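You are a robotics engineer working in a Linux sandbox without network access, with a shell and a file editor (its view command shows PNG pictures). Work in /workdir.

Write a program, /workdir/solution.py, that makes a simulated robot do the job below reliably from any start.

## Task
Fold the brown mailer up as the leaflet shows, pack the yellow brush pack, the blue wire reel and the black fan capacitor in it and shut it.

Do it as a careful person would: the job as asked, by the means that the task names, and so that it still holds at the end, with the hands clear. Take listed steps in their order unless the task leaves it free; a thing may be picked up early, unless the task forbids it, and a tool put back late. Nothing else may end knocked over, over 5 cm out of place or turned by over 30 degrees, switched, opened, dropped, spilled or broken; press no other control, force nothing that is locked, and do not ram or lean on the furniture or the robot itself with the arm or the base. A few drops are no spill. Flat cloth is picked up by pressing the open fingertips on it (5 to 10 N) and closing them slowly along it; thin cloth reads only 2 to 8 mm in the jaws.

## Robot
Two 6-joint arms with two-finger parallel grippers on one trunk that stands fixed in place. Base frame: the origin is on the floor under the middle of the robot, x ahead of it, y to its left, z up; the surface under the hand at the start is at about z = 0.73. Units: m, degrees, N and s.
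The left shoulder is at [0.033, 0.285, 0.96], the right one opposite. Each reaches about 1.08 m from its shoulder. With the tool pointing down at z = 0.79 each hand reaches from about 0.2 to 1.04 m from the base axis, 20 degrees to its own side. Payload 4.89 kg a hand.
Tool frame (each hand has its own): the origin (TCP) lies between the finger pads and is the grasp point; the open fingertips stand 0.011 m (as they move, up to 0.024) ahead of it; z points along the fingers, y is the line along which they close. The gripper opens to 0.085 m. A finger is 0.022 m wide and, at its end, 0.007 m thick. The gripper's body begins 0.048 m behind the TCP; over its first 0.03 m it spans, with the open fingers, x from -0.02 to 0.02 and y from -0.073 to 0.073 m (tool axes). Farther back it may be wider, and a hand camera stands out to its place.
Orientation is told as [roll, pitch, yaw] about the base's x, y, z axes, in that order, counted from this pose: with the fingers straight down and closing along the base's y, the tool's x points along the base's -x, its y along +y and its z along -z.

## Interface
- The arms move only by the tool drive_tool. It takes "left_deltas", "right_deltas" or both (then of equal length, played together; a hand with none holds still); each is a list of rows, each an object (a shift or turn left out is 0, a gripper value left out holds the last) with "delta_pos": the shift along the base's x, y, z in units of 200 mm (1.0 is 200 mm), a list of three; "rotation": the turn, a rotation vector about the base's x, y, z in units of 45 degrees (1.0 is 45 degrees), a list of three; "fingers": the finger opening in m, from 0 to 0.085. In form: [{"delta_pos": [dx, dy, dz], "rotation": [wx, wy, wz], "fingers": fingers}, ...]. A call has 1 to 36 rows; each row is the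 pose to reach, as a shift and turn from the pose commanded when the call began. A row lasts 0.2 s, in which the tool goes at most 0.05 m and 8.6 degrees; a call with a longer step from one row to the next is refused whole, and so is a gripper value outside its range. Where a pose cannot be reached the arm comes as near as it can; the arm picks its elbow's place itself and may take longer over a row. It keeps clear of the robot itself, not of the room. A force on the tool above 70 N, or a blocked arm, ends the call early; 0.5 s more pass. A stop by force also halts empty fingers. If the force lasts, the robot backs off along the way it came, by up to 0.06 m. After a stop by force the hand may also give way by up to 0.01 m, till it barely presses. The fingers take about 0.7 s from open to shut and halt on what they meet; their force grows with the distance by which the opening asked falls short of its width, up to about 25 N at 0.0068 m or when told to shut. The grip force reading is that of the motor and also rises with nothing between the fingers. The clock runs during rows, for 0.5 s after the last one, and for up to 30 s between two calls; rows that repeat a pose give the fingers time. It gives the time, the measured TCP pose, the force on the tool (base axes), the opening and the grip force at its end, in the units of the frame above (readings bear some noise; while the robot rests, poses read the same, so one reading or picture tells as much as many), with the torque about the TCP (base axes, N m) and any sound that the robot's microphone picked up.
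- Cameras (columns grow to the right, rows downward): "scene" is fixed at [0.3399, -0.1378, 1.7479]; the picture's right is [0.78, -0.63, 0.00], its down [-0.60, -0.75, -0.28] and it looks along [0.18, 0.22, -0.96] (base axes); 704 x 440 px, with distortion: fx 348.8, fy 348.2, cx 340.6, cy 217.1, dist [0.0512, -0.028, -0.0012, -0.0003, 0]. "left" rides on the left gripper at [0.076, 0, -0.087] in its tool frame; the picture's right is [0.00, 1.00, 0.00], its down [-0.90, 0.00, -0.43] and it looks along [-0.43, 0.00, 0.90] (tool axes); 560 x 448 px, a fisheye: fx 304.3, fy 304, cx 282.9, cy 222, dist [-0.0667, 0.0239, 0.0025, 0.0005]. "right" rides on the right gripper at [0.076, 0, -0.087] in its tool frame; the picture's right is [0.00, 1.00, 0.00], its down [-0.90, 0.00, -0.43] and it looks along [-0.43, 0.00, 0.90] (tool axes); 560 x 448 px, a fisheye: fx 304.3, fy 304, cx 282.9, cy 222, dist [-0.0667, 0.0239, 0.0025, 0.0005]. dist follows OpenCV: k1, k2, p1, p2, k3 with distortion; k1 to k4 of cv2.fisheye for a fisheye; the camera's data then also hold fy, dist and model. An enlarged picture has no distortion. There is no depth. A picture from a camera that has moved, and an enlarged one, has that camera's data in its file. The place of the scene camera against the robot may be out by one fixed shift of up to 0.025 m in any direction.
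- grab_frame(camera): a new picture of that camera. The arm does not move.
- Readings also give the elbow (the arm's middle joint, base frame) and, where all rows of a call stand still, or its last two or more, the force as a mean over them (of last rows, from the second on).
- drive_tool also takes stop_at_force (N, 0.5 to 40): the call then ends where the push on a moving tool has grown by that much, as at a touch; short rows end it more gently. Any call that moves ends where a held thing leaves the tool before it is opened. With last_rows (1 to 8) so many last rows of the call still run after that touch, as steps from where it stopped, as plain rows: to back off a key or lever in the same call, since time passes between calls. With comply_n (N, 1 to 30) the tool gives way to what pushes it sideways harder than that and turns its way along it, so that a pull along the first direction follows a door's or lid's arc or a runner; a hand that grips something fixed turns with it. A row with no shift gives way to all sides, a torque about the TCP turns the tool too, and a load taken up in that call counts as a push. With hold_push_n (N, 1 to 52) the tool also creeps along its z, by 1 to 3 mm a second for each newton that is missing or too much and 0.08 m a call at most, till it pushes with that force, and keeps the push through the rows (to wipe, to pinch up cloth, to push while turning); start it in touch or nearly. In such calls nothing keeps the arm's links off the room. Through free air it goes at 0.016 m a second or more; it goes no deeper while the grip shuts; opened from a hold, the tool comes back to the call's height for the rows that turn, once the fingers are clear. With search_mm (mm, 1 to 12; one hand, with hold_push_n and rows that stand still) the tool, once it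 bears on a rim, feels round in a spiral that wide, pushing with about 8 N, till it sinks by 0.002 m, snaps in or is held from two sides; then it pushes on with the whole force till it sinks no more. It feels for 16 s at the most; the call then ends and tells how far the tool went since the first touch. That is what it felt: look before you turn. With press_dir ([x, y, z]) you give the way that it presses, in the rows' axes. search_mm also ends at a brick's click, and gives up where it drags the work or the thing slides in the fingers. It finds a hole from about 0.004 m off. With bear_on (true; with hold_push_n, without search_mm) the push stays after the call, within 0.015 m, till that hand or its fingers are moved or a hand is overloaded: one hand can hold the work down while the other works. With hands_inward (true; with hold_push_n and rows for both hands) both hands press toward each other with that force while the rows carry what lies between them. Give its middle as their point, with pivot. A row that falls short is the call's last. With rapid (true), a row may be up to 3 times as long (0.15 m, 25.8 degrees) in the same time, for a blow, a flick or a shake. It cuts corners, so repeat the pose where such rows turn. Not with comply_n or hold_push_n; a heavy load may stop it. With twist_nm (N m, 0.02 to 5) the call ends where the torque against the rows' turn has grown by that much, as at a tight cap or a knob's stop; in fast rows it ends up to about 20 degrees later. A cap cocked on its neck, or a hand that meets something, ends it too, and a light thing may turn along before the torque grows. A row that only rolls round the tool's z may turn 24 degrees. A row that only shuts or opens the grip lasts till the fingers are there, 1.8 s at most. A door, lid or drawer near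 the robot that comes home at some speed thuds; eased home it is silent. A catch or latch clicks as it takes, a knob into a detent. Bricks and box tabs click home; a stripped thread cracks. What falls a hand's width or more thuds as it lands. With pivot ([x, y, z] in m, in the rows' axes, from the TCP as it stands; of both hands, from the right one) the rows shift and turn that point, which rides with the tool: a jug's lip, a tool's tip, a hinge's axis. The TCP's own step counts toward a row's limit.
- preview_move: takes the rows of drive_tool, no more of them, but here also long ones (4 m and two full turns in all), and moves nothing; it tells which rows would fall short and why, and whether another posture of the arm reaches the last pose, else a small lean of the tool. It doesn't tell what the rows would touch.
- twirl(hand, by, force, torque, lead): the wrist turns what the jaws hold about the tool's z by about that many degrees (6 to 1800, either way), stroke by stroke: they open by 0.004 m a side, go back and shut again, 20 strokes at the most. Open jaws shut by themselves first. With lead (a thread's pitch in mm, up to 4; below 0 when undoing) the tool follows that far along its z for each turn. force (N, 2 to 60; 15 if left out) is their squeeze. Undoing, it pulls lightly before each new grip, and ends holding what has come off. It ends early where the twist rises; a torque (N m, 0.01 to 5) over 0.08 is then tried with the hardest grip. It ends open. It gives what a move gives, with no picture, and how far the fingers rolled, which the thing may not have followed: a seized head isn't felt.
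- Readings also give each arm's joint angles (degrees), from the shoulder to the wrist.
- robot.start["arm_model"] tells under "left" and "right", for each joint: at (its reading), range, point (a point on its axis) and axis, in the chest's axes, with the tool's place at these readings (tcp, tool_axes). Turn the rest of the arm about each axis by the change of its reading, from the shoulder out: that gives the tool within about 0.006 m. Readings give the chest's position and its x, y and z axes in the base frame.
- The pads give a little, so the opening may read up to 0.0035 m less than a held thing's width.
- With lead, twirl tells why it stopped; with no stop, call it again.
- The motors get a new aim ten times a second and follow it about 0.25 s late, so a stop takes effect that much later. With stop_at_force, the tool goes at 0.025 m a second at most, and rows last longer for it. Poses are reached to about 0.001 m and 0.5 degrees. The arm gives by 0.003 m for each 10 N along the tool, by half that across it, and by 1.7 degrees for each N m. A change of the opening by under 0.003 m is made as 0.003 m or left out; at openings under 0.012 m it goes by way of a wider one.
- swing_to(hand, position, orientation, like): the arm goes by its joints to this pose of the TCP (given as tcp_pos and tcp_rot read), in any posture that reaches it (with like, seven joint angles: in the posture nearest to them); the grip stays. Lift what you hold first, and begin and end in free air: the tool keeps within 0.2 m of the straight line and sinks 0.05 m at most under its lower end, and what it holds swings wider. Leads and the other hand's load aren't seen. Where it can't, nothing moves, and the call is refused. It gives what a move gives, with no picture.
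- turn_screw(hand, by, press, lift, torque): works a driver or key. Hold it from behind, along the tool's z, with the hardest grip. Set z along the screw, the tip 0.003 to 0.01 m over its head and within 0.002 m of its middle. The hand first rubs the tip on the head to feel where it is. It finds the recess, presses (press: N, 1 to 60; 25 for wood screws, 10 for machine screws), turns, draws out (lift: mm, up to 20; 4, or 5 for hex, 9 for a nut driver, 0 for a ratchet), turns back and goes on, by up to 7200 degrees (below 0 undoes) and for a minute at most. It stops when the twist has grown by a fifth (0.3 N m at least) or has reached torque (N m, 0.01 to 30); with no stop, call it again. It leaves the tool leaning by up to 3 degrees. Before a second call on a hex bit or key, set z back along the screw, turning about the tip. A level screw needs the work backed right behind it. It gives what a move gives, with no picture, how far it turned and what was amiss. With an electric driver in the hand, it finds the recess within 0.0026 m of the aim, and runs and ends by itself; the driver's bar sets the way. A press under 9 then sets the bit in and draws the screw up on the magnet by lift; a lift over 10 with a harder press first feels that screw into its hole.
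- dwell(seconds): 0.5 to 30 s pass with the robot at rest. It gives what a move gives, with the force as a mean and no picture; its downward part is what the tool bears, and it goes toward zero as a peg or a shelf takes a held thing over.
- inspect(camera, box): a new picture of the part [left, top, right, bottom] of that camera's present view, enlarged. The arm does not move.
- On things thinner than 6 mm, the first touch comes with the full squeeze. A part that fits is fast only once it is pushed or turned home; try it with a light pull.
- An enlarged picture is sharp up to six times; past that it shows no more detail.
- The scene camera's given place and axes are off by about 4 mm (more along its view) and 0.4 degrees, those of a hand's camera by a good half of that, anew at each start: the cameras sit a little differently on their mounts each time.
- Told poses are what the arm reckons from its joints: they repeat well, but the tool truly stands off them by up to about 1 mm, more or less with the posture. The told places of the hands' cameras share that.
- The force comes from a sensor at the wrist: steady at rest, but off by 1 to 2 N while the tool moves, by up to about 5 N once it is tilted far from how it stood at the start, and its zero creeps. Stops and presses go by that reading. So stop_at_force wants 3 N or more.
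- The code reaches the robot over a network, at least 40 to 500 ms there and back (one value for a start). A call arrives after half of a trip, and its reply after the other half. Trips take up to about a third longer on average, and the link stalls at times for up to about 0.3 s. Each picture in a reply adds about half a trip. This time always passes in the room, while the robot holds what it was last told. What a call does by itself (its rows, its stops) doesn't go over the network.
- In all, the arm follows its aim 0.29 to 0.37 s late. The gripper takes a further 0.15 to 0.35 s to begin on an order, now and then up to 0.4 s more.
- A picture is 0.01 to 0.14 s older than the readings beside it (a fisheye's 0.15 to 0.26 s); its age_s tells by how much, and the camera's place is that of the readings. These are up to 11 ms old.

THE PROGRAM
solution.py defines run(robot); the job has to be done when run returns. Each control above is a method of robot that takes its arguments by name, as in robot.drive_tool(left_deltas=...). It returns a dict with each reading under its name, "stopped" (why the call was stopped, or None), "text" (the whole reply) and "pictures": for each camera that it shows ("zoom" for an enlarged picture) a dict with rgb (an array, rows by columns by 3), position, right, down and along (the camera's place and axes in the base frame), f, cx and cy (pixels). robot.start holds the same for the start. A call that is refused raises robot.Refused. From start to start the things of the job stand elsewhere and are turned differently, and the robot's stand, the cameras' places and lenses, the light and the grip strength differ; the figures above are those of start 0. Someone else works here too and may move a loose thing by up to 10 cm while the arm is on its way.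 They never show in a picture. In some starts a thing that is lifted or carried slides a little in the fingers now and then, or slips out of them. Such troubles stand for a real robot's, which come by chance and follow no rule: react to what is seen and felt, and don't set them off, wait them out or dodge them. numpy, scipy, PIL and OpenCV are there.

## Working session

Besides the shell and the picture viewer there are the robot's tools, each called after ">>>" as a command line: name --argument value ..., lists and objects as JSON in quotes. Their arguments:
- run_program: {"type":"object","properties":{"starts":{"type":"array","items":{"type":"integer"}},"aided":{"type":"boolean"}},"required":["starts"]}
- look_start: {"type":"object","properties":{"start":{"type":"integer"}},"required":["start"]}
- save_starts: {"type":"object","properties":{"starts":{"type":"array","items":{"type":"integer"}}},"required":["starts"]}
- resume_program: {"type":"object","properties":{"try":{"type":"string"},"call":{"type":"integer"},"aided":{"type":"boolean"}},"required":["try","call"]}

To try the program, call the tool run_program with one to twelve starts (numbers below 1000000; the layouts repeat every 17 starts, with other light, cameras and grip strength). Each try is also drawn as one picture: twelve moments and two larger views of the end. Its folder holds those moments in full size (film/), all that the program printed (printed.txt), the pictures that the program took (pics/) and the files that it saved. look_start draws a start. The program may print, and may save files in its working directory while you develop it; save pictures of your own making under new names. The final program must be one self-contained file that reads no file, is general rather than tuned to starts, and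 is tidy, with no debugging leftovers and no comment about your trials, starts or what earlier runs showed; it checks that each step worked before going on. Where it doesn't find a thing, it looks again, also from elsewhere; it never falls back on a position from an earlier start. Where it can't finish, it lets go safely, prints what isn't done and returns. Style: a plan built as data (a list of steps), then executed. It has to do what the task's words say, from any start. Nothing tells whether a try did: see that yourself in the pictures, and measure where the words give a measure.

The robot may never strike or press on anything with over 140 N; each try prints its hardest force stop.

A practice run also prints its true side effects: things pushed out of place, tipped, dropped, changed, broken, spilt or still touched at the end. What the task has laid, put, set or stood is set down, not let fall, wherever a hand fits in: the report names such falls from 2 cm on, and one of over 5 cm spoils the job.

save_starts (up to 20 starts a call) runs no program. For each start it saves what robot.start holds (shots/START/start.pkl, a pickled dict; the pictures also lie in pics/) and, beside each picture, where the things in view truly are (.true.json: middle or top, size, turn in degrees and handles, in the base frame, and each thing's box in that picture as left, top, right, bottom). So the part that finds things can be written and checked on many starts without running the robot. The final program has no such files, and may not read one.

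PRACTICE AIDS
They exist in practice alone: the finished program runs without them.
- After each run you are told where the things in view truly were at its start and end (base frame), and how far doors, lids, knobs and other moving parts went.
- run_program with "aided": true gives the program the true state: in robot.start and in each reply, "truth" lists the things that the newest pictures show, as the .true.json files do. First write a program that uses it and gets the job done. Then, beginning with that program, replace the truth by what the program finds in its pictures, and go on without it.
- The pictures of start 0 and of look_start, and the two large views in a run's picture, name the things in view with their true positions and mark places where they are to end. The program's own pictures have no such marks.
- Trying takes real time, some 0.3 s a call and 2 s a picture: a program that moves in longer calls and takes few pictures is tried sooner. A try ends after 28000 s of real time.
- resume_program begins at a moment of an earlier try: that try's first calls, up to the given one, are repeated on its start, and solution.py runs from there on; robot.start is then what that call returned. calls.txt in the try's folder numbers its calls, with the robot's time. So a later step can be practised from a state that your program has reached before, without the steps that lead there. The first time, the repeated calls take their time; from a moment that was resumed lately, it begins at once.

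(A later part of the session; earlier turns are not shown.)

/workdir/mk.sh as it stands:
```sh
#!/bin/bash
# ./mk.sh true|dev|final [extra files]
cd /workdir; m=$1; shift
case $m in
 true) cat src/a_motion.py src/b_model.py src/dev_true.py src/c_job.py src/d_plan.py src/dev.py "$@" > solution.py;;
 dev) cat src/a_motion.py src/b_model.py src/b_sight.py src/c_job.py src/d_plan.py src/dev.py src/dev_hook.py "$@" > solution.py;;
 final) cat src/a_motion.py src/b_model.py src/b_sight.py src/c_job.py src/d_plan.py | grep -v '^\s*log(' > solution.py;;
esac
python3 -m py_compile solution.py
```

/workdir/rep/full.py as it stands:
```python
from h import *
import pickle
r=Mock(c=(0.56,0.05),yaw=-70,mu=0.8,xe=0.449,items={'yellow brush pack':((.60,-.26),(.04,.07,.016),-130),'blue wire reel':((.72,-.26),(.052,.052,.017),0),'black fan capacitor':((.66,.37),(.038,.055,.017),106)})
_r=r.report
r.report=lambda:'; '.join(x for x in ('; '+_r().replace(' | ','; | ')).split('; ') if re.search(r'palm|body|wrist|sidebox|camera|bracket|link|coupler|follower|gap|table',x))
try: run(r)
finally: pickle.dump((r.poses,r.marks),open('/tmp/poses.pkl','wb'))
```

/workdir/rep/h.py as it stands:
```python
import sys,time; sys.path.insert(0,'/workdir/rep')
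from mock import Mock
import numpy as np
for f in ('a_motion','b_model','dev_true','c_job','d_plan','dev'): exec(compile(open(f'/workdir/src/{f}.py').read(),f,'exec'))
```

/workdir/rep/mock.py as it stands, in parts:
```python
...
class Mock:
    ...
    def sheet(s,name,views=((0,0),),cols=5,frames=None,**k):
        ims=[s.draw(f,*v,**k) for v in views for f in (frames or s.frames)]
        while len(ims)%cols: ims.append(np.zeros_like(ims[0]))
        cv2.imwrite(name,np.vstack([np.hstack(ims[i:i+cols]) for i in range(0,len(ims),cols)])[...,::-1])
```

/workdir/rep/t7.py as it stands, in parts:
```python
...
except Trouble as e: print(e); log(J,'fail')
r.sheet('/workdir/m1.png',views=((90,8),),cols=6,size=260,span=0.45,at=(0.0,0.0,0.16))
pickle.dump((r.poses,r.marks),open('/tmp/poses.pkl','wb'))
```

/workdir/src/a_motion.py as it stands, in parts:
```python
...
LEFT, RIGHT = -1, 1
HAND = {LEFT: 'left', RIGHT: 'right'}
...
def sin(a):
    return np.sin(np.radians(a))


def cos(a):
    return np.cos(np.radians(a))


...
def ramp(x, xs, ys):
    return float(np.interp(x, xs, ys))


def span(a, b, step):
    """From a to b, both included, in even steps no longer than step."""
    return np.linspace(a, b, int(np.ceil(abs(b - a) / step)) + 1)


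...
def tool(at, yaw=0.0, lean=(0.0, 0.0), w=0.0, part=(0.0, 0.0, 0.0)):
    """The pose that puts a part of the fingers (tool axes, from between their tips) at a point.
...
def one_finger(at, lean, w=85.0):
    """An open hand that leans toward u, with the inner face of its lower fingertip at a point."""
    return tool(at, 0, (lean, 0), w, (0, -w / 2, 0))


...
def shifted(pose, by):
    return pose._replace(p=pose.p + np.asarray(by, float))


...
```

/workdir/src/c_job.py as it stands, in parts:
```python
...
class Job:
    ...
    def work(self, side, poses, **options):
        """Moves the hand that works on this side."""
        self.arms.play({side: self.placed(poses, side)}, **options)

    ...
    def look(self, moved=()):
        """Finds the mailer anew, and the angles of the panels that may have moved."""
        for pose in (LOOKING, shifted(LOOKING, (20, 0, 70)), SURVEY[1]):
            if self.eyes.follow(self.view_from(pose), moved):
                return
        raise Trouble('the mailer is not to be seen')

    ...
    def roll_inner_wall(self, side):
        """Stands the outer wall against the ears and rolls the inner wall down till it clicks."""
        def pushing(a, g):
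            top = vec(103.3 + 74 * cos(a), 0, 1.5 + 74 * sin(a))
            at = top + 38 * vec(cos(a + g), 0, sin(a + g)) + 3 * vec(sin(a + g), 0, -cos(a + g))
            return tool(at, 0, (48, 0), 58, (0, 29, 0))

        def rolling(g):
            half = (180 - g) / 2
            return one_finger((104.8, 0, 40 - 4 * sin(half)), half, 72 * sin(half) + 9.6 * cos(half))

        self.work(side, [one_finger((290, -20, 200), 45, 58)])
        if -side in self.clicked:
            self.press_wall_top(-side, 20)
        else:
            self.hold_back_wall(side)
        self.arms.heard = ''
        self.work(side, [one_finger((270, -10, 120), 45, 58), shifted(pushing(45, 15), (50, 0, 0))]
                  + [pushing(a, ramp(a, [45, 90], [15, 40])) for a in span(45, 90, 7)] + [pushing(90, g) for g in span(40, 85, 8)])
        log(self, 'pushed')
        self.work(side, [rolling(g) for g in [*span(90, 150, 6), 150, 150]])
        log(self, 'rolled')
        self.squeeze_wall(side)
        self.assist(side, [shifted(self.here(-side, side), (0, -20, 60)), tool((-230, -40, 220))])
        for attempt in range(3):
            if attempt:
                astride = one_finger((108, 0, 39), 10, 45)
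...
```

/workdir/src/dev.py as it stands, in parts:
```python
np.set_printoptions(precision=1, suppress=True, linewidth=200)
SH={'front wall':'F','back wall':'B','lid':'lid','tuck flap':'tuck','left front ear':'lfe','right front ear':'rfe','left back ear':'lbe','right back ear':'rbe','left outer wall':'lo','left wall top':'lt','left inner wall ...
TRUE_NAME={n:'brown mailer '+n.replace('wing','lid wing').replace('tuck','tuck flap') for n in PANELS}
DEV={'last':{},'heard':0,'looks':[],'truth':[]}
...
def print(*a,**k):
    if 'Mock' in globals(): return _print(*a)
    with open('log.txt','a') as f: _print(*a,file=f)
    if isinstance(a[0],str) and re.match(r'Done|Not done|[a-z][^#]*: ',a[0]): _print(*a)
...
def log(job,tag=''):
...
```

```bash
cd /workdir/rep && cat > t6.py <<'E'
from h import *
def trial(a0,draw=False):
    FO={'front wall':139,'back wall':138,'left front ear':154,'right front ear':154,'left back ear':154,'right back ear':154,'left outer wall':90}
    AN={'front wall':86,'back wall':86,'left front ear':90,'right front ear':90,'left back ear':90,'right back ear':90,'left outer wall':a0}
    for k in('outer wall','wall top','inner wall'): AN[f'right {k}']=90; FO[f'right {k}']=95
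    r=Mock(c=(0.53,0.0),yaw=-90,folds=FO,angles=AN,mu=0.8); r.th0[r.names.index('left outer wall')]=a0+3
    J=Job(r); log(J,'job'); J.clicked={RIGHT}; J.look(); DEV['last'].clear()
    _r=r.report; r.report=lambda:'; '.join(x for x in _r().split('; ') if 'l inner wall' in x and re.search('pad|foll|link|coup',x))
    r.rec=2 if draw else 0; J.squeeze_wall=lambda s:1/0
    try: J.roll_inner_wall(LEFT)
    except ZeroDivisionError: pass
    if draw: r.sheet('/workdir/m1.png',views=((0,0),),cols=8,size=200,span=0.3,at=(0,0.18,0.1),frames=r.frames[-24:])
if __name__=='__main__':
    for a in (34,38,42,46,52): print(a); trial(a,a==42)
E
python3 t6.py | grep -v rolled | cut -c1-200
```

```text
34Traceback (most recent call last):
  File "/workdir/rep/t6.py", line 14, in <module>
    for a in (34,38,42,46,52): print(a); trial(a,a==42)
                                         ~~~~~^^^^^^^^^
  File "/workdir/rep/t6.py", line 10, in trial
    try: J.roll_inner_wall(LEFT)
         ~~~~~~~~~~~~~~~~~^^^^^^
  File "c_job", line 306, in roll_inner_wall
  File "c_job", line 33, in work
  File "a_motion", line 194, in play
h.Trouble: a move did not reach its end (overload)
```

View /workdir/m1.png

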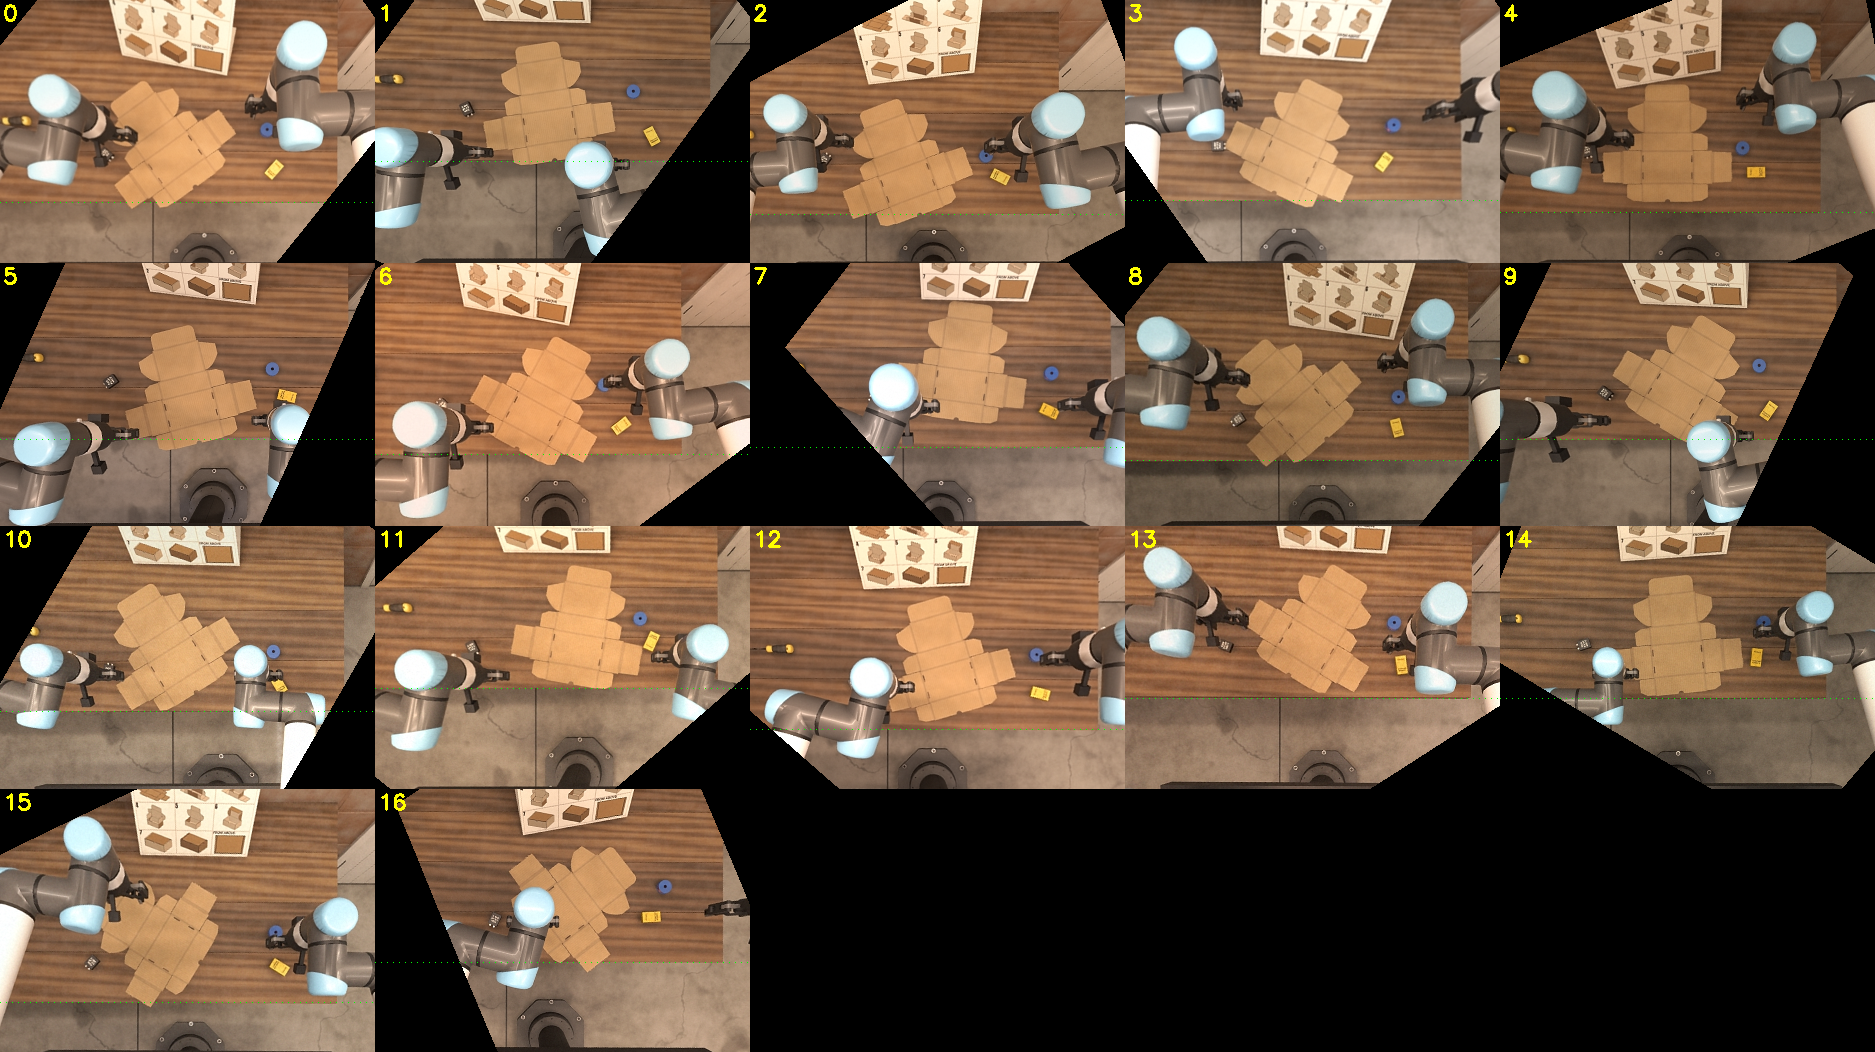

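```bash
cd /workdir && python3 - <<'E'
s=open('src/c_job.py').read()
s=s.replace("""            return tool(at, 0, (48, 0), 58, (0, 29, 0))
""","""            return upper_finger(at, ramp(a, [55, 75], [20, 58]))
""")
s=s.replace("""        def pushing(a, g):
            top =""","""        def upper_finger(at, w):
            return tool(at, 0, (48, 0), w, (0, w / 2, 0))

        def pushing(a, g):
            top =""")
s=s.replace("""        self.work(side, [one_finger((290, -20, 200), 45, 58)])
""","""        resting = self.eyes.folds[f'{HAND[side]} outer wall']
        below_end = upper_finger((119 + 154 * cos(resting), 0, 154 * sin(resting) - 28), 20)
        self.work(side, [shifted(below_end, (35, -10, 130))])
""")
s=s.replace("""[one_finger((270, -10, 120), 45, 58), shifted(pushing(45, 15), (50, 0, 0))]
                  + [pushing(a, ramp(a, [45, 90], [15, 40])) for a in span(45, 90, 7)] + [pushing(90, g) for g in span(40, 85, 8)])""",
"""[shifted(below_end, (25, 0, 25)), below_end, below_end])
        self.work(side, [pushing(a, ramp(a, [45, 90], [15, 40])) for a in span(resting + 14, 90, 7)]
                  + [pushing(90, g) for g in span(40, 85, 8)], step=18)""")
open('src/c_job.py','w').write(s)
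E
cd rep; sed -i 's/trial(a,a==42)/trial(a)/; s/(34,38,42,46,52)/(30,36,42,48,56)/' t6.py; python3 t6.py | cut -c1-200
```

```text
30
17 #10 pushed: F=85 B=85 lfe=96 rfe=90 lbe=96 rbe=90 lo=91 lt=69 li=10 ro=90 rt=90 ri=90 | 530 0 -90 L[-3 0 3] R[0 0 19] 
       l followerB / l inner wall 1; l inner wall / l padB 3
20 #11 rolled: lfe=89 lbe=90 lo=89 lt=96 li=49 | 530 0 -90 L[-1 0 6] R[-1 0 19] 
       l inner wall / l padB 3
36
17 #10 pushed: F=85 B=85 lfe=96 rfe=90 lbe=96 rbe=90 lo=91 lt=69 li=10 ro=90 rt=90 ri=90 | 530 0 -90 L[-3 0 3] R[0 0 19] 
       l followerB / l inner wall 0; l inner wall / l padB 3
20 #11 rolled: lfe=89 lbe=89 lo=89 lt=96 li=48 | 530 0 -90 L[-1 0 6] R[-1 0 19] 
       l inner wall / l padB 3
42
17 #10 pushed: F=85 B=85 lfe=96 rfe=90 lbe=96 rbe=90 lo=91 lt=69 li=10 ro=90 rt=90 ri=90 | 530 0 -90 L[-3 0 3] R[0 0 19] 
       l followerB / l inner wall 0; l inner wall / l padB 3
20 #11 rolled: lfe=90 lbe=90 lt=96 li=48 | 530 0 -90 L[0 0 6] R[-1 0 19] 
       l inner wall / l padB 3
48
17 #10 pushed: F=85 B=85 lfe=97 rfe=90 lbe=97 rbe=90 lo=91 lt=69 li=10 ro=90 rt=90 ri=90 | 530 0 -90 L[-3 0 3] R[0 0 19] 
       l followerB / l inner wall 0; l inner wall / l padB 3
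20 #11 rolled: lfe=91 lbe=91 lt=97 li=48 | 530 0 -90 L[0 0 6] R[-1 0 19] 
       l inner wall / l padB 3
56
16 #10 pushed: F=85 B=85 lfe=98 rfe=90 lbe=98 rbe=90 lo=91 lt=69 li=10 ro=90 rt=90 ri=90 | 530 0 -90 L[-3 0 3] R[0 0 19] 
       l inner wall / l padB 4
20 #11 rolled: lfe=92 lbe=92 lt=97 li=47 | 530 0 -90 L[0 0 6] R[-1 0 19] 
       l inner wall / l padB 3
```

```bash
cd /workdir/rep && python3 full.py > /tmp/full.txt 2>&1; tail -9 /tmp/full.txt | grep -v gap | cut -c1-150; cd ..; ./mk.sh true; mkdir -p old/v1; cp src/* old/v1/
```

```text
466 #244 TROUBLE: lid=27 tuck=85 | 575 52 -91 L[0 -2 5] R[1 0 32] 
489 #259 entered: lid=71 tuck=102 | 576 52 -91 L[0 -2 2] R[1 0 32] 
494 #261 down: B=87 lid=94 tuck=85 | 576 52 -91 R[2 0 32] 
508 #267 SHUT THE LID:  | 576 51 -91  
Done.
```

>>> run_program --starts '[0,2,3,6,7,9,11,14,15,16]' --aided true

```text
start 0: the program ran to its end; ended at 425 s after 203 calls; force stops 0; side effects: spares box flap is still touched; spares box left dust is still touched; picture: runs/030_start0/film.png
truly, at the start (base frame, m): brown mailer middle [0.569, 0.061, 0.731], turned -54.0 degrees; yellow brush pack middle [0.527, -0.327, 0.738], turned 49.0 degrees; brown mailer inside top [0.572, 0.064, 0.733], turned -54.0 degrees; blue wire reel middle [0.682, -0.299, 0.738], turned -168.0 degrees; black fan capacitor middle [0.584, 0.329, 0.738], turned 138.0 degrees; brown mailer left back ear middle [0.573, 0.224, 0.731], turned to 0.0 degrees (shut 90.0, open 0.0); brown mailer left outer wall middle [0.486, 0.175, 0.731], turned to 0.0 degrees (shut 90.0, open 0.0); brown mailer left wall top middle [0.463, 0.207, 0.731], turned to 0.0 degrees (shut 90.0, open 0.0); brown mailer back wall middle [0.65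, 0.12, 0.731], turned to -0.0 degrees (shut 90.0, open 0.0); brown mailer left lid wing middle [0.66, 0.275, 0.731], turned to 0.0 degrees (shut 90.0, open 0.0); brown mailer left inner wall middle [0.44, 0.239, 0.731], turned to 0.0 degrees (shut 90.0, open 0.0); brown mailer lid middle [0.73, 0.178, 0.731], turned to 0.0 degrees (shut 90.0, open 0.0); brown mailer left front ear middle [0.413, 0.108, 0.731], turned to -0.0 degrees (shut 90.0, open 0.0); brown mailer front wall middle [0.487, 0.003, 0.731], turned to 0.0 degrees (shut 90.0, open 0.0); brown mailer right inner wall middle [0.697, -0.116, 0.731], turned to 0.0 degrees (shut 90.0, open 0.0); brown mailer right back ear middle [0.724, 0.015, 0.731], turned to 0.0 degrees (shut 90.0, open 0.0)
truly, at the end (base frame, m): brown mailer middle [0.382, -0.196, 0.714], turned 44.0 degrees; yellow brush pack middle [0.527, -0.327, 0.738], turned 49.0 degrees; brown mailer inside top [0.379, -0.193, 0.713], turned 44.0 degrees; blue wire reel middle [0.682, -0.299, 0.738], turned -168.0 degrees; black fan capacitor middle [0.584, 0.329, 0.738], turned 138.0 degrees; brown mailer right wall top middle [0.421, -0.116, 0.844], turned to 32.5 degrees (shut 90.0, open 0.0); brown mailer right inner wall middle [0.39, -0.134, 0.835], turned to 72.4 degrees (shut 90.0, open 0.0); brown mailer right front ear middle [0.428, -0.174, 0.817], turned to 87.5 degrees (shut 90.0, open 0.0); brown mailer right outer wall middle [0.432, -0.127, 0.808], turned to 55.3 degrees (shut 90.0, open 0.0); brown mailer right lid wing middle [0.334, -0.086, 0.858], turned to 0.8 degrees (shut 90.0, open 0.0); brown mailer tuck flap middle [0.204, -0.165, 0.858], turned to 1.1 degrees (shut 90.0, open 0.0); brown mailer front wall middle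 [0.383, -0.254, 0.766], turned to 80.9 degrees (shut 90.0, open 0.0); brown mailer lid middle [0.265, -0.152, 0.787], turned to 8.3 degrees (shut 90.0, open 0.0); brown mailer back wall middle [0.331, -0.143, 0.714], turned to 90.7 degrees (shut 90.0, open 0.0); brown mailer left front ear middle [0.311, -0.286, 0.698], turned to 89.0 degrees (shut 90.0, open 0.0); brown mailer left lid wing middle [0.195, -0.219, 0.716], turned to 0.8 degrees (shut 90.0, open 0.0)
truly, parts that move: brown mailer left back ear turns from 90 (shut) to 0 (open) degrees: 0 at the start, -4 to 152.8 on the way, 82.2 at the end; brown mailer left outer wall turns from 90 (shut) to 0 (open) degrees: 0 at the start, -0.1 to 90.4 on the way, 38.1 at the end; brown mailer left wall top turns from 90 (shut) to 0 (open) degrees: 0 at the start, -0.4 to 8.3 on the way, 1 at the end; brown mailer back wall turns from 90 (shut) to 0 (open) degrees: -0 at the start, -1.1 to 90.7 on the way, 90.7 at the end; brown mailer left lid wing turns from 90 (shut) to 0 (open) degrees: 0 at the start, 0 to 0.8 on the way, 0.8 at the end; brown mailer left inner wall turns from 90 (shut) to 0 (open) degrees: 0 at the start, 0 to 7 on the way, 0.7 at the end; brown mailer lid turns from 90 (shut) to 0 (open) degrees: 0 at the start, 0 to 16.8 on the way, 8.3 at the end; brown mailer left front ear turns from 90 (shut) to 0 (open) degrees: -0 at the start, -7.1 to 155.3 on the way, 89 at the end
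roll down the right inner wall: the right hand found nothing to press on
roll down the right inner wall: the left hand found nothing to press on
roll down the right inner wall: a move did not reach its end (the pose is out of reach)
Not done: roll down the right inner wall; roll down the left inner wall; slide the box back from the table's edge; pack the yellow brush pack; pack the blue wire reel; pack the black fan capacitor; fold the right wing; fold the left wing; fold the tuck; shut the lid

start 2: the program ran to its end; ended at 412 s after 191 calls; force stops 2, the hardest at 80 N; side effects: none; picture: runs/030_start2/film.png
truly, at the start (base frame, m): brown mailer middle [0.474, 0.119, 0.731], turned -70.0 degrees; yellow brush pack middle [0.496, -0.244, 0.738], turned -27.0 degrees; brown mailer inside top [0.478, 0.12, 0.733], turned -70.0 degrees; blue wire reel middle [0.579, -0.189, 0.738], turned -89.0 degrees; black fan capacitor middle [0.567, 0.447, 0.738], turned -126.0 degrees; brown mailer left lid wing middle [0.621, 0.3, 0.731], turned to 0.0 degrees (shut 90.0, open 0.0); brown mailer left back ear middle [0.523, 0.274, 0.731], turned to 0.0 degrees (shut 90.0, open 0.0); brown mailer left wall top middle [0.412, 0.288, 0.731], turned to 0.0 degrees (shut 90.0, open 0.0); brown mailer left outer wall middle [0.426, 0.25, 0.731], turned to 0.0 degrees (shut 90.0, open 0.0); brown mailer left inner wall middle [0.399, 0.325, 0.731], turned to 0.0 degrees (shut 90.0, open 0.0); brown mailer lid middle [0.661, 0.188, 0.731], turned to -0.0 degrees (shut 90.0, open 0.0); brown mailer back wall middle [0.569, 0.154, 0.731], turned to -0.0 degrees (shut 90.0, open 0.0); brown mailer tuck flap middle [0.751, 0.22, 0.731], turned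 to -0.0 degrees (shut 90.0, open 0.0); brown mailer right inner wall middle [0.55, -0.087, 0.731], turned to 0.0 degrees (shut 90.0, open 0.0); brown mailer right wall top middle [0.536, -0.05, 0.731], turned to 0.0 degrees (shut 90.0, open 0.0); brown mailer left front ear middle [0.337, 0.206, 0.731], turned to -0.0 degrees (shut 90.0, open 0.0)
truly, at the end (base frame, m): brown mailer middle [0.439, 0.055, 0.731], turned -88.0 degrees; yellow brush pack middle [0.496, -0.244, 0.738], turned -27.0 degrees; brown mailer inside top [0.443, 0.056, 0.733], turned -88.0 degrees; blue wire reel middle [0.579, -0.189, 0.738], turned -89.0 degrees; black fan capacitor middle [0.567, 0.447, 0.738], turned -126.0 degrees; brown mailer tuck flap middle [0.546, 0.059, 0.958], turned to 1.1 degrees (shut 90.0, open 0.0); brown mailer left lid wing middle [0.526, 0.178, 0.864], turned to 0.1 degrees (shut 90.0, open 0.0); brown mailer right lid wing middle [0.536, -0.06, 0.864], turned to -1.4 degrees (shut 90.0, open 0.0); brown mailer right inner wall middle [0.446, -0.11, 0.802], turned to 50.6 degrees (shut 90.0, open 0.0); brown mailer lid middle [0.531, 0.059, 0.864], turned to 3.8 degrees (shut 90.0, open 0.0); brown mailer left inner wall middle [0.432, 0.251, 0.801], turned to 0.9 degrees (shut 90.0, open 0.0); brown mailer right front ear middle [0.401, -0.055, 0.771], turned to 72.2 degrees (shut 90.0, open 0.0); brown mailer left wall top middle [0.433, 0.22, 0.777], turned to 0.8 degrees (shut 90.0, open 0.0); brown mailer left front ear middle [0.394, 0.154, 0.771], turned to 89.4 degrees (shut 90.0, open 0.0); brown mailer right wall top middle [0.446, -0.116, 0.764], turned to 27.7 degrees (shut 90.0, open 0.0); brown mailer left back ear middle [0.48, 0.159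, 0.772], turned to 86.0 degrees (shut 90.0, open 0.0)
truly, parts that move: brown mailer left lid wing turns from 90 (shut) to 0 (open) degrees: 0 at the start, 0 to 0.1 on the way, 0.1 at the end; brown mailer left back ear turns from 90 (shut) to 0 (open) degrees: 0 at the start, -3.4 to 154.8 on the way, 86 at the end; brown mailer left wall top turns from 90 (shut) to 0 (open) degrees: 0 at the start, -0.4 to 7.1 on the way, 0.8 at the end; brown mailer left outer wall turns from 90 (shut) to 0 (open) degrees: 0 at the start, -0.3 to 90.3 on the way, 36 at the end; brown mailer left inner wall turns from 90 (shut) to 0 (open) degrees: 0 at the start, 0 to 6 on the way, 0.9 at the end; brown mailer lid turns from 90 (shut) to 0 (open) degrees: -0 at the start, -0 to 17.4 on the way, 3.8 at the end; brown mailer back wall turns from 90 (shut) to 0 (open) degrees: -0 at the start, -1.2 to 85 on the way, 76.6 at the end; brown mailer tuck flap turns from 90 (shut) to 0 (open) degrees: -0 at the start, -0 to 1.4 on the way, 1.1 at the end
roll down the right inner wall: a move did not reach its end (stopped in row 4 (right hand): the force on the tool passed its limit at 80 N (the readings are from after the stop); the commanded pose is now the measured one)
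roll down the right inner wall: a move did not reach its end (stopped in row 5 (right hand): the force on the tool passed its limit at 77 N (the readings are from after the stop); the commanded pose is now the measured one)
roll down the right inner wall: the right hand found nothing to press on
Not done: roll down the right inner wall; roll down the left inner wall; slide the box back from the table's edge; pack the yellow brush pack; pack the blue wire reel; pack the black fan capacitor; fold the right wing; fold the left wing; fold the tuck; shut the lid

start 3: the program ran to its end; ended at 495 s after 230 calls; force stops 0; side effects: none; picture: runs/030_start3/film.png
truly, at the start (base frame, m): brown mailer middle [0.552, 0.105, 0.731], turned -116.0 degrees; yellow brush pack middle [0.548, -0.265, 0.738], turned -127.0 degrees; brown mailer inside top [0.556, 0.104, 0.733], turned -116.0 degrees; blue wire reel middle [0.692, -0.303, 0.738], turned 126.0 degrees; black fan capacitor middle [0.615, 0.382, 0.738], turned -179.0 degrees; brown mailer left inner wall middle [0.647, 0.303, 0.731], turned to 0.0 degrees (shut 90.0, open 0.0); brown mailer left wall top middle [0.63, 0.268, 0.731], turned to 0.0 degrees (shut 90.0, open 0.0); brown mailer left outer wall middle [0.613, 0.232, 0.731], turned to 0.0 degrees (shut 90.0, open 0.0); brown mailer left back ear middle [0.698, 0.179, 0.731], turned to 0.0 degrees (shut 90.0, open 0.0); brown mailer left front ear middle [0.519, 0.265, 0.731], turned to -0.0 degrees (shut 90.0, open 0.0); brown mailer left lid wing middle [0.784, 0.127, 0.731], turned to 0.0 degrees (shut 90.0, open 0.0); brown mailer right lid wing middle [0.681, -0.089, 0.731], turned to 0.0 degrees (shut 90.0, open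 0.0); brown mailer back wall middle [0.643, 0.062, 0.731], turned to -0.0 degrees (shut 90.0, open 0.0); brown mailer front wall middle [0.462, 0.149, 0.731], turned to 0.0 degrees (shut 90.0, open 0.0); brown mailer right back ear middle [0.586, -0.054, 0.731], turned to 0.0 degrees (shut 90.0, open 0.0); brown mailer right inner wall middle [0.457, -0.092, 0.731], turned to 0.0 degrees (shut 90.0, open 0.0)
truly, at the end (base frame, m): brown mailer middle [0.476, 0.098, 0.731], turned -89.0 degrees; yellow brush pack middle [0.548, -0.265, 0.738], turned -127.0 degrees; brown mailer inside top [0.48, 0.098, 0.733], turned -89.0 degrees; blue wire reel middle [0.692, -0.303, 0.738], turned 126.0 degrees; black fan capacitor middle [0.615, 0.382, 0.738], turned -179.0 degrees; brown mailer tuck flap middle [0.581, 0.099, 0.958], turned to 1.1 degrees (shut 90.0, open 0.0); brown mailer left lid wing middle [0.565, 0.218, 0.865], turned to 0.1 degrees (shut 90.0, open 0.0); brown mailer right lid wing middle [0.567, -0.021, 0.865], turned to 0.8 degrees (shut 90.0, open 0.0); brown mailer lid middle [0.566, 0.098, 0.864], turned to 3.8 degrees (shut 90.0, open 0.0); brown mailer left inner wall middle [0.474, 0.3, 0.792], turned to 0.8 degrees (shut 90.0, open 0.0); brown mailer right inner wall middle [0.477, -0.072, 0.784], turned to 73.2 degrees (shut 90.0, open 0.0); brown mailer right front ear middle [0.432, -0.011, 0.772], turned to 72.5 degrees (shut 90.0, open 0.0); brown mailer left front ear middle [0.431, 0.197, 0.772], turned to 90.1 degrees (shut 90.0, open 0.0); brown mailer left wall top middle [0.474, 0.267, 0.771], turned to 0.7 degrees (shut 90.0, open 0.0); brown mailer left back ear middle [0.52, 0.206, 0.772], turned to 73.0 degrees (shut 90.0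, open 0.0); brown mailer right back ear middle [0.521, -0.006, 0.772], turned to 81.0 degrees (shut 90.0, open 0.0)
truly, parts that move: brown mailer left inner wall turns from 90 (shut) to 0 (open) degrees: 0 at the start, 0 to 7 on the way, 0.8 at the end; brown mailer left wall top turns from 90 (shut) to 0 (open) degrees: 0 at the start, -0.3 to 8.3 on the way, 0.7 at the end; brown mailer left outer wall turns from 90 (shut) to 0 (open) degrees: 0 at the start, -0.4 to 90.4 on the way, 22.2 at the end; brown mailer left back ear turns from 90 (shut) to 0 (open) degrees: 0 at the start, -3.9 to 153.2 on the way, 73 at the end; brown mailer left front ear turns from 90 (shut) to 0 (open) degrees: -0 at the start, -7 to 155.3 on the way, 90.1 at the end; brown mailer left lid wing turns from 90 (shut) to 0 (open) degrees: 0 at the start, 0 to 0.2 on the way, 0.1 at the end; brown mailer right lid wing turns from 90 (shut) to 0 (open) degrees: 0 at the start, 0 to 1.1 on the way, 0.8 at the end; brown mailer back wall turns from 90 (shut) to 0 (open) degrees: -0 at the start, -1 to 85.6 on the way, 77 at the end
roll down the right inner wall: the right hand found nothing to press on
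roll down the right inner wall: the right hand found nothing to press on
roll down the right inner wall: the right hand found nothing to press on
Not done: roll down the right inner wall; roll down the left inner wall; slide the box back from the table's edge; pack the yellow brush pack; pack the blue wire reel; pack the black fan capacitor; fold the right wing; fold the left wing; fold the tuck; shut the lid

start 6: the program ran to its end; ended at 424 s after 213 calls; force stops 1, the hardest at 74 N; side effects: none; picture: runs/030_start6/film.png
truly, at the start (base frame, m): brown mailer middle [0.591, 0.105, 0.731], turned -119.0 degrees; yellow brush pack middle [0.562, -0.237, 0.738], turned 37.0 degrees; brown mailer inside top [0.594, 0.103, 0.733], turned -119.0 degrees; blue wire reel middle [0.723, -0.173, 0.738], turned -67.0 degrees; black fan capacitor middle [0.645, 0.458, 0.738], turned -44.0 degrees; brown mailer right lid wing middle [0.709, -0.096, 0.731], turned to 0.0 degrees (shut 90.0, open 0.0); brown mailer right back ear middle [0.616, -0.056, 0.731], turned to 0.0 degrees (shut 90.0, open 0.0); brown mailer right inner wall middle [0.485, -0.087, 0.731], turned to 0.0 degrees (shut 90.0, open 0.0); brown mailer lid middle [0.766, 0.009, 0.731], turned to -0.0 degrees (shut 90.0, open 0.0); brown mailer right wall top middle [0.504, -0.053, 0.731], turned to 0.0 degrees (shut 90.0, open 0.0); brown mailer right outer wall middle [0.523, -0.018, 0.731], turned to 0.0 degrees (shut 90.0, open 0.0); brown mailer left front ear middle [0.566, 0.266, 0.731], turned to -0.0 degrees (shut 90.0, open 0.0); brown mailer tuck flap middle [0.849, -0.037, 0.731], turned to -0.0 degrees (shut 90.0, open 0.0); brown mailer back wall middle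 [0.679, 0.057, 0.731], turned to -0.0 degrees (shut 90.0, open 0.0); brown mailer front wall middle [0.503, 0.153, 0.731], turned to 0.0 degrees (shut 90.0, open 0.0); brown mailer left outer wall middle [0.658, 0.228, 0.731], turned to 0.0 degrees (shut 90.0, open 0.0)
truly, at the end (base frame, m): brown mailer middle [0.517, 0.053, 0.731], turned -93.0 degrees; yellow brush pack middle [0.562, -0.237, 0.738], turned 37.0 degrees; brown mailer inside top [0.521, 0.053, 0.733], turned -93.0 degrees; blue wire reel middle [0.723, -0.173, 0.738], turned -67.0 degrees; black fan capacitor middle [0.645, 0.458, 0.738], turned -44.0 degrees; brown mailer tuck flap middle [0.627, 0.047, 0.957], turned to 1.1 degrees (shut 90.0, open 0.0); brown mailer right lid wing middle [0.605, -0.071, 0.864], turned to 0.2 degrees (shut 90.0, open 0.0); brown mailer left lid wing middle [0.616, 0.168, 0.864], turned to 0.1 degrees (shut 90.0, open 0.0); brown mailer lid middle [0.611, 0.048, 0.864], turned to 4.5 degrees (shut 90.0, open 0.0); brown mailer left inner wall middle [0.527, 0.253, 0.794], turned to 0.9 degrees (shut 90.0, open 0.0); brown mailer left front ear middle [0.477, 0.155, 0.773], turned to 89.6 degrees (shut 90.0, open 0.0); brown mailer right front ear middle [0.468, -0.044, 0.773], turned to 91.7 degrees (shut 90.0, open 0.0); brown mailer left wall top middle [0.525, 0.221, 0.772], turned to 0.8 degrees (shut 90.0, open 0.0); brown mailer right wall top middle [0.509, -0.114, 0.768], turned to 84.8 degrees (shut 90.0, open 0.0); brown mailer right back ear middle [0.557, -0.049, 0.773], turned to 90.9 degrees (shut 90.0, open 0.0); brown mailer left back ear middle [0.567, 0.154, 0.773], turned to 83.6 degrees (shut 90.0, open 0.0)
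truly, parts that move: brown mailer right lid wing turns from 90 (shut) to 0 (open) degrees: 0 at the start, 0 to 0.3 on the way, 0.2 at the end; brown mailer right back ear turns from 90 (shut) to 0 (open) degrees: 0 at the start, -1.1 to 155.2 on the way, 90.9 at the end; brown mailer right inner wall turns from 90 (shut) to 0 (open) degrees: 0 at the start, 0 to 96.7 on the way, 95 at the end; brown mailer lid turns from 90 (shut) to 0 (open) degrees: -0 at the start, -0 to 17.4 on the way, 4.5 at the end; brown mailer right wall top turns from 90 (shut) to 0 (open) degrees: 0 at the start, 0 to 89.6 on the way, 84.8 at the end; brown mailer right outer wall turns from 90 (shut) to 0 (open) degrees: 0 at the start, -0.1 to 94.2 on the way, 26.8 at the end; brown mailer left front ear turns from 90 (shut) to 0 (open) degrees: -0 at the start, -8.1 to 154.2 on the way, 89.6 at the end; brown mailer tuck flap turns from 90 (shut) to 0 (open) degrees: -0 at the start, -0 to 1.4 on the way, 1.1 at the end
roll down the right inner wall: a move did not reach its end (stopped in row 4 (right hand): the force on the tool passed its limit at 74 N (the readings are from after the stop); the commanded pose is now the measured one)
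roll down the right inner wall: the right hand found nothing to press on
roll down the right inner wall: the right hand found nothing to press on
Not done: roll down the right inner wall; roll down the left inner wall; slide the box back from the table's edge; pack the yellow brush pack; pack the blue wire reel; pack the black fan capacitor; fold the right wing; fold the left wing; fold the tuck; shut the lid

start 7: the program ran to its end; ended at 362 s after 179 calls; force stops 0; side effects: spares box on the floor; picture: runs/030_start7/film.png
truly, at the start (base frame, m): brown mailer middle [0.696, -0.085, 0.731], turned -98.0 degrees; yellow brush pack middle [0.592, -0.429, 0.738], turned 155.0 degrees; brown mailer inside top [0.7, -0.086, 0.733], turned -98.0 degrees; blue wire reel middle [0.739, -0.438, 0.738], turned 167.0 degrees; black fan capacitor middle [0.641, 0.248, 0.738], turned -19.0 degrees; brown mailer right inner wall middle [0.666, -0.302, 0.731], turned to 0.0 degrees (shut 90.0, open 0.0); brown mailer right wall top middle [0.672, -0.263, 0.731], turned to 0.0 degrees (shut 90.0, open 0.0); brown mailer left front ear middle [0.615, 0.056, 0.731], turned to -0.0 degrees (shut 90.0, open 0.0); brown mailer right front ear middle [0.58, -0.199, 0.731], turned to -0.0 degrees (shut 90.0, open 0.0); brown mailer right outer wall middle [0.677, -0.224, 0.731], turned to 0.0 degrees (shut 90.0, open 0.0); brown mailer front wall middle [0.597, -0.071, 0.731], turned to 0.0 degrees (shut 90.0, open 0.0); brown mailer left outer wall middle [0.715, 0.054, 0.731], turned to 0.0 degrees (shut 90.0, open 0.0); brown mailer left wall top middle [0.721, 0.093, 0.731], turned to 0.0 degrees (shut 90.0, open 0.0); brown mailer left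 inner wall middle [0.726, 0.132, 0.731], turned to 0.0 degrees (shut 90.0, open 0.0); brown mailer right back ear middle [0.777, -0.226, 0.731], turned to 0.0 degrees (shut 90.0, open 0.0); brown mailer left back ear middle [0.812, 0.029, 0.731], turned to 0.0 degrees (shut 90.0, open 0.0)
truly, at the end (base frame, m): yellow brush pack middle [0.592, -0.429, 0.738], turned 155.0 degrees; blue wire reel middle [0.739, -0.438, 0.738], turned 167.0 degrees; black fan capacitor middle [0.641, 0.248, 0.738], turned -19.0 degrees
truly, parts that move: brown mailer right inner wall turns from 90 (shut) to 0 (open) degrees: 0 at the start, 0 to 135.3 on the way, 81.3 at the end; brown mailer right wall top turns from 90 (shut) to 0 (open) degrees: 0 at the start, 0 to 58.8 on the way, 15 at the end; brown mailer left front ear turns from 90 (shut) to 0 (open) degrees: -0 at the start, -7.9 to 154.8 on the way, 89.8 at the end; brown mailer right front ear turns from 90 (shut) to 0 (open) degrees: -0 at the start, -7.9 to 154 on the way, 88.3 at the end; brown mailer right outer wall turns from 90 (shut) to 0 (open) degrees: 0 at the start, -0.6 to 92.7 on the way, 80.5 at the end; brown mailer front wall turns from 90 (shut) to 0 (open) degrees: 0 at the start, -5 to 138.9 on the way, 82.2 at the end; brown mailer left outer wall turns from 90 (shut) to 0 (open) degrees: 0 at the start, -50 to 90.4 on the way, -15.3 at the end; brown mailer left wall top turns from 90 (shut) to 0 (open) degrees: 0 at the start, -0.3 to 18.4 on the way, 18.4 at the end
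roll down the right inner wall: the right hand found nothing to press on
roll down the right inner wall: the left hand found nothing to press on
roll down the right inner wall: a move did not reach its end (the pose is out of reach)
Not done: roll down the right inner wall; roll down the left inner wall; slide the box back from the table's edge; pack the yellow brush pack; pack the blue wire reel; pack the black fan capacitor; fold the right wing; fold the left wing; fold the tuck; shut the lid

start 9: the program ran to its end; ended at 464 s after 226 calls; force stops 2, the hardest at 80 N; side effects: none; picture: runs/030_start9/film.png
truly, at the start (base frame, m): brown mailer middle [0.672, 0.056, 0.731], turned -121.0 degrees; yellow brush pack middle [0.614, -0.311, 0.738], turned 55.0 degrees; brown mailer inside top [0.676, 0.054, 0.733], turned -121.0 degrees; blue wire reel middle [0.79, -0.274, 0.738], turned 4.0 degrees; black fan capacitor middle [0.682, 0.325, 0.738], turned 142.0 degrees; brown mailer right inner wall middle [0.559, -0.131, 0.731], turned to 0.0 degrees (shut 90.0, open 0.0); brown mailer right wall top middle [0.579, -0.098, 0.731], turned to 0.0 degrees (shut 90.0, open 0.0); brown mailer right outer wall middle [0.6, -0.064, 0.731], turned to 0.0 degrees (shut 90.0, open 0.0); brown mailer right back ear middle [0.691, -0.105, 0.731], turned to 0.0 degrees (shut 90.0, open 0.0); brown mailer right front ear middle [0.521, -0.003, 0.731], turned to -0.0 degrees (shut 90.0, open 0.0); brown mailer front wall middle [0.586, 0.108, 0.731], turned to 0.0 degrees (shut 90.0, open 0.0); brown mailer left front ear middle [0.654, 0.218, 0.731], turned to -0.0 degrees (shut 90.0, open 0.0); brown mailer right lid wing middle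 [0.782, -0.149, 0.731], turned to 0.0 degrees (shut 90.0, open 0.0); brown mailer left outer wall middle [0.744, 0.176, 0.731], turned to 0.0 degrees (shut 90.0, open 0.0); brown mailer left wall top middle [0.765, 0.21, 0.731], turned to 0.0 degrees (shut 90.0, open 0.0); brown mailer left inner wall middle [0.785, 0.244, 0.731], turned to 0.0 degrees (shut 90.0, open 0.0)
truly, at the end (base frame, m): brown mailer middle [0.579, -0.012, 0.731], turned -91.0 degrees; yellow brush pack middle [0.614, -0.311, 0.738], turned 55.0 degrees; brown mailer inside top [0.583, -0.012, 0.733], turned -91.0 degrees; blue wire reel middle [0.79, -0.274, 0.738], turned 4.0 degrees; black fan capacitor middle [0.682, 0.325, 0.738], turned 142.0 degrees; brown mailer tuck flap middle [0.684, -0.014, 0.958], turned to 1.1 degrees (shut 90.0, open 0.0); brown mailer right lid wing middle [0.668, -0.133, 0.865], turned to -0.2 degrees (shut 90.0, open 0.0); brown mailer left lid wing middle [0.671, 0.106, 0.865], turned to 0.1 degrees (shut 90.0, open 0.0); brown mailer lid middle [0.669, -0.013, 0.864], turned to 3.8 degrees (shut 90.0, open 0.0); brown mailer right inner wall middle [0.577, -0.129, 0.812], turned to 72.8 degrees (shut 90.0, open 0.0); brown mailer right wall top middle [0.577, -0.161, 0.793], turned to 28.9 degrees (shut 90.0, open 0.0); brown mailer left inner wall middle [0.581, 0.189, 0.793], turned to 0.7 degrees (shut 90.0, open 0.0); brown mailer right front ear middle [0.537, -0.111, 0.77], turned to 90.6 degrees (shut 90.0, open 0.0); brown mailer left wall top middle [0.581, 0.156, 0.772], turned to 0.6 degrees (shut 90.0, open 0.0); brown mailer left front ear middle [0.54, 0.089, 0.77], turned to 88.8 degrees (shut 90.0, open 0.0); brown mailer right back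 ear middle [0.621, -0.115, 0.772], turned to 85.2 degrees (shut 90.0, open 0.0)
truly, parts that move: brown mailer right inner wall turns from 90 (shut) to 0 (open) degrees: 0 at the start, -0.1 to 125.3 on the way, 72.8 at the end; brown mailer right wall top turns from 90 (shut) to 0 (open) degrees: 0 at the start, 0 to 57.9 on the way, 28.9 at the end; brown mailer right outer wall turns from 90 (shut) to 0 (open) degrees: 0 at the start, -0.4 to 93.6 on the way, 80.2 at the end; brown mailer right back ear turns from 90 (shut) to 0 (open) degrees: 0 at the start, -1.1 to 154.2 on the way, 85.2 at the end; brown mailer right front ear turns from 90 (shut) to 0 (open) degrees: -0 at the start, -8.9 to 154.4 on the way, 90.6 at the end; brown mailer front wall turns from 90 (shut) to 0 (open) degrees: 0 at the start, -4.6 to 139.4 on the way, 82 at the end; brown mailer left front ear turns from 90 (shut) to 0 (open) degrees: -0 at the start, -8.9 to 153.3 on the way, 88.8 at the end; brown mailer right lid wing turns from 90 (shut) to 0 (open) degrees: 0 at the start, -0.2 to 1 on the way, -0.2 at the end
roll down the right inner wall: a move did not reach its end (stopped in row 5 (right hand): the force on the tool passed its limit at 75 N (the readings are from after the stop); the commanded pose is now the measured one)
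roll down the right inner wall: the right hand found nothing to press on
roll down the right inner wall: a move did not reach its end (stopped in row 4 (right hand): the force on the tool passed its limit at 80 N (the readings are from after the stop); the commanded pose is now the measured one)
Not done: roll down the right inner wall; roll down the left inner wall; slide the box back from the table's edge; pack the yellow brush pack; pack the blue wire reel; pack the black fan capacitor; fold the right wing; fold the left wing; fold the tuck; shut the lid

start 11: the program ran to its end; ended at 474 s after 219 calls; force stops 0; side effects: none; picture: runs/030_start11/film.png
truly, at the start (base frame, m): brown mailer middle [0.701, -0.071, 0.731], turned -100.0 degrees; yellow brush pack middle [0.733, -0.365, 0.738], turned -115.0 degrees; brown mailer inside top [0.705, -0.071, 0.733], turned -100.0 degrees; blue wire reel middle [0.822, -0.321, 0.738], turned 150.0 degrees; black fan capacitor middle [0.707, 0.337, 0.738], turned 116.0 degrees; brown mailer right inner wall middle [0.664, -0.287, 0.731], turned to 0.0 degrees (shut 90.0, open 0.0); brown mailer right wall top middle [0.67, -0.248, 0.731], turned to 0.0 degrees (shut 90.0, open 0.0); brown mailer left front ear middle [0.625, 0.073, 0.731], turned to -0.0 degrees (shut 90.0, open 0.0); brown mailer right outer wall middle [0.677, -0.209, 0.731], turned to 0.0 degrees (shut 90.0, open 0.0); brown mailer left wall top middle [0.732, 0.106, 0.731], turned to 0.0 degrees (shut 90.0, open 0.0); brown mailer left inner wall middle [0.739, 0.145, 0.731], turned to 0.0 degrees (shut 90.0, open 0.0); brown mailer left outer wall middle [0.725, 0.067, 0.731], turned to 0.0 degrees (shut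 90.0, open 0.0); brown mailer right front ear middle [0.581, -0.181, 0.731], turned to -0.0 degrees (shut 90.0, open 0.0); brown mailer right back ear middle [0.777, -0.215, 0.731], turned to 0.0 degrees (shut 90.0, open 0.0); brown mailer front wall middle [0.602, -0.054, 0.731], turned to 0.0 degrees (shut 90.0, open 0.0); brown mailer left back ear middle [0.821, 0.039, 0.731], turned to 0.0 degrees (shut 90.0, open 0.0)
truly, at the end (base frame, m): brown mailer middle [0.625, 0.082, 0.731], turned -92.0 degrees; yellow brush pack middle [0.733, -0.365, 0.738], turned -115.0 degrees; brown mailer inside top [0.629, 0.081, 0.733], turned -92.0 degrees; blue wire reel middle [0.822, -0.321, 0.738], turned 150.0 degrees; black fan capacitor middle [0.707, 0.337, 0.738], turned 116.0 degrees; brown mailer tuck flap middle [0.733, 0.077, 0.958], turned to 1.1 degrees (shut 90.0, open 0.0); brown mailer right lid wing middle [0.713, -0.042, 0.864], turned to 0.5 degrees (shut 90.0, open 0.0); brown mailer left lid wing middle [0.723, 0.197, 0.864], turned to 0.0 degrees (shut 90.0, open 0.0); brown mailer lid middle [0.718, 0.078, 0.864], turned to 4.6 degrees (shut 90.0, open 0.0); brown mailer left inner wall middle [0.633, 0.284, 0.792], turned to 0.7 degrees (shut 90.0, open 0.0); brown mailer right inner wall middle [0.618, -0.09, 0.786], turned to 62.9 degrees (shut 90.0, open 0.0); brown mailer right front ear middle [0.58, -0.016, 0.771], turned to 90.5 degrees (shut 90.0, open 0.0); brown mailer left front ear middle [0.588, 0.183, 0.771], turned to 89.4 degrees (shut 90.0, open 0.0); brown mailer left wall top middle [0.632, 0.25, 0.771], turned to 0.6 degrees (shut 90.0, open 0.0); brown mailer right back ear middle [0.665, -0.02, 0.773], turned to 90.0 degrees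 (shut 90.0, open 0.0); brown mailer left back ear middle [0.675, 0.187, 0.773], turned to 75.5 degrees (shut 90.0, open 0.0)
truly, parts that move: brown mailer right inner wall turns from 90 (shut) to 0 (open) degrees: 0 at the start, 0 to 113.6 on the way, 62.9 at the end; brown mailer right wall top turns from 90 (shut) to 0 (open) degrees: 0 at the start, 0 to 59.1 on the way, 27.9 at the end; brown mailer left front ear turns from 90 (shut) to 0 (open) degrees: -0 at the start, -7.3 to 154.5 on the way, 89.4 at the end; brown mailer right outer wall turns from 90 (shut) to 0 (open) degrees: 0 at the start, -0.3 to 94.1 on the way, 11.7 at the end; brown mailer left wall top turns from 90 (shut) to 0 (open) degrees: 0 at the start, -0.4 to 7 on the way, 0.6 at the end; brown mailer left inner wall turns from 90 (shut) to 0 (open) degrees: 0 at the start, 0 to 6 on the way, 0.7 at the end; brown mailer left outer wall turns from 90 (shut) to 0 (open) degrees: 0 at the start, 0 to 90.3 on the way, 27.7 at the end; brown mailer right front ear turns from 90 (shut) to 0 (open) degrees: -0 at the start, -7.3 to 155.7 on the way, 90.5 at the end
roll down the right inner wall: the right hand found nothing to press on
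roll down the right inner wall: the right hand found nothing to press on
roll down the right inner wall: the right hand found nothing to press on
Not done: roll down the right inner wall; roll down the left inner wall; slide the box back from the table's edge; pack the yellow brush pack; pack the blue wire reel; pack the black fan capacitor; fold the right wing; fold the left wing; fold the tuck; shut the lid

start 14: the program ran to its end; ended at 445 s after 218 calls; force stops 0; side effects: none; picture: runs/030_start14/film.png
truly, at the start (base frame, m): brown mailer middle [0.655, 0.059, 0.731], turned -85.0 degrees; yellow brush pack middle [0.659, -0.249, 0.738], turned 83.0 degrees; brown mailer inside top [0.659, 0.059, 0.733], turned -85.0 degrees; blue wire reel middle [0.796, -0.278, 0.738], turned 99.0 degrees; black fan capacitor middle [0.713, 0.433, 0.738], turned 18.0 degrees; brown mailer left inner wall middle [0.634, 0.277, 0.731], turned to 0.0 degrees (shut 90.0, open 0.0); brown mailer left wall top middle [0.638, 0.238, 0.731], turned to 0.0 degrees (shut 90.0, open 0.0); brown mailer left front ear middle [0.544, 0.178, 0.731], turned to -0.0 degrees (shut 90.0, open 0.0); brown mailer left outer wall middle [0.642, 0.198, 0.731], turned to 0.0 degrees (shut 90.0, open 0.0); brown mailer right inner wall middle [0.676, -0.159, 0.731], turned to 0.0 degrees (shut 90.0, open 0.0); brown mailer right wall top middle [0.673, -0.12, 0.731], turned to 0.0 degrees (shut 90.0, open 0.0); brown mailer right outer wall middle [0.669, -0.081, 0.731], turned to 0.0 degrees (shut 90.0, open 0.0); brown mailer left back ear middle [0.742, 0.197, 0.731], turned to 0.0 degrees (shut 90.0, open 0.0); brown mailer right front ear middle [0.569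, -0.079, 0.731], turned to -0.0 degrees (shut 90.0, open 0.0); brown mailer right back ear middle [0.766, -0.06, 0.731], turned to 0.0 degrees (shut 90.0, open 0.0); brown mailer front wall middle [0.556, 0.049, 0.731], turned to 0.0 degrees (shut 90.0, open 0.0)
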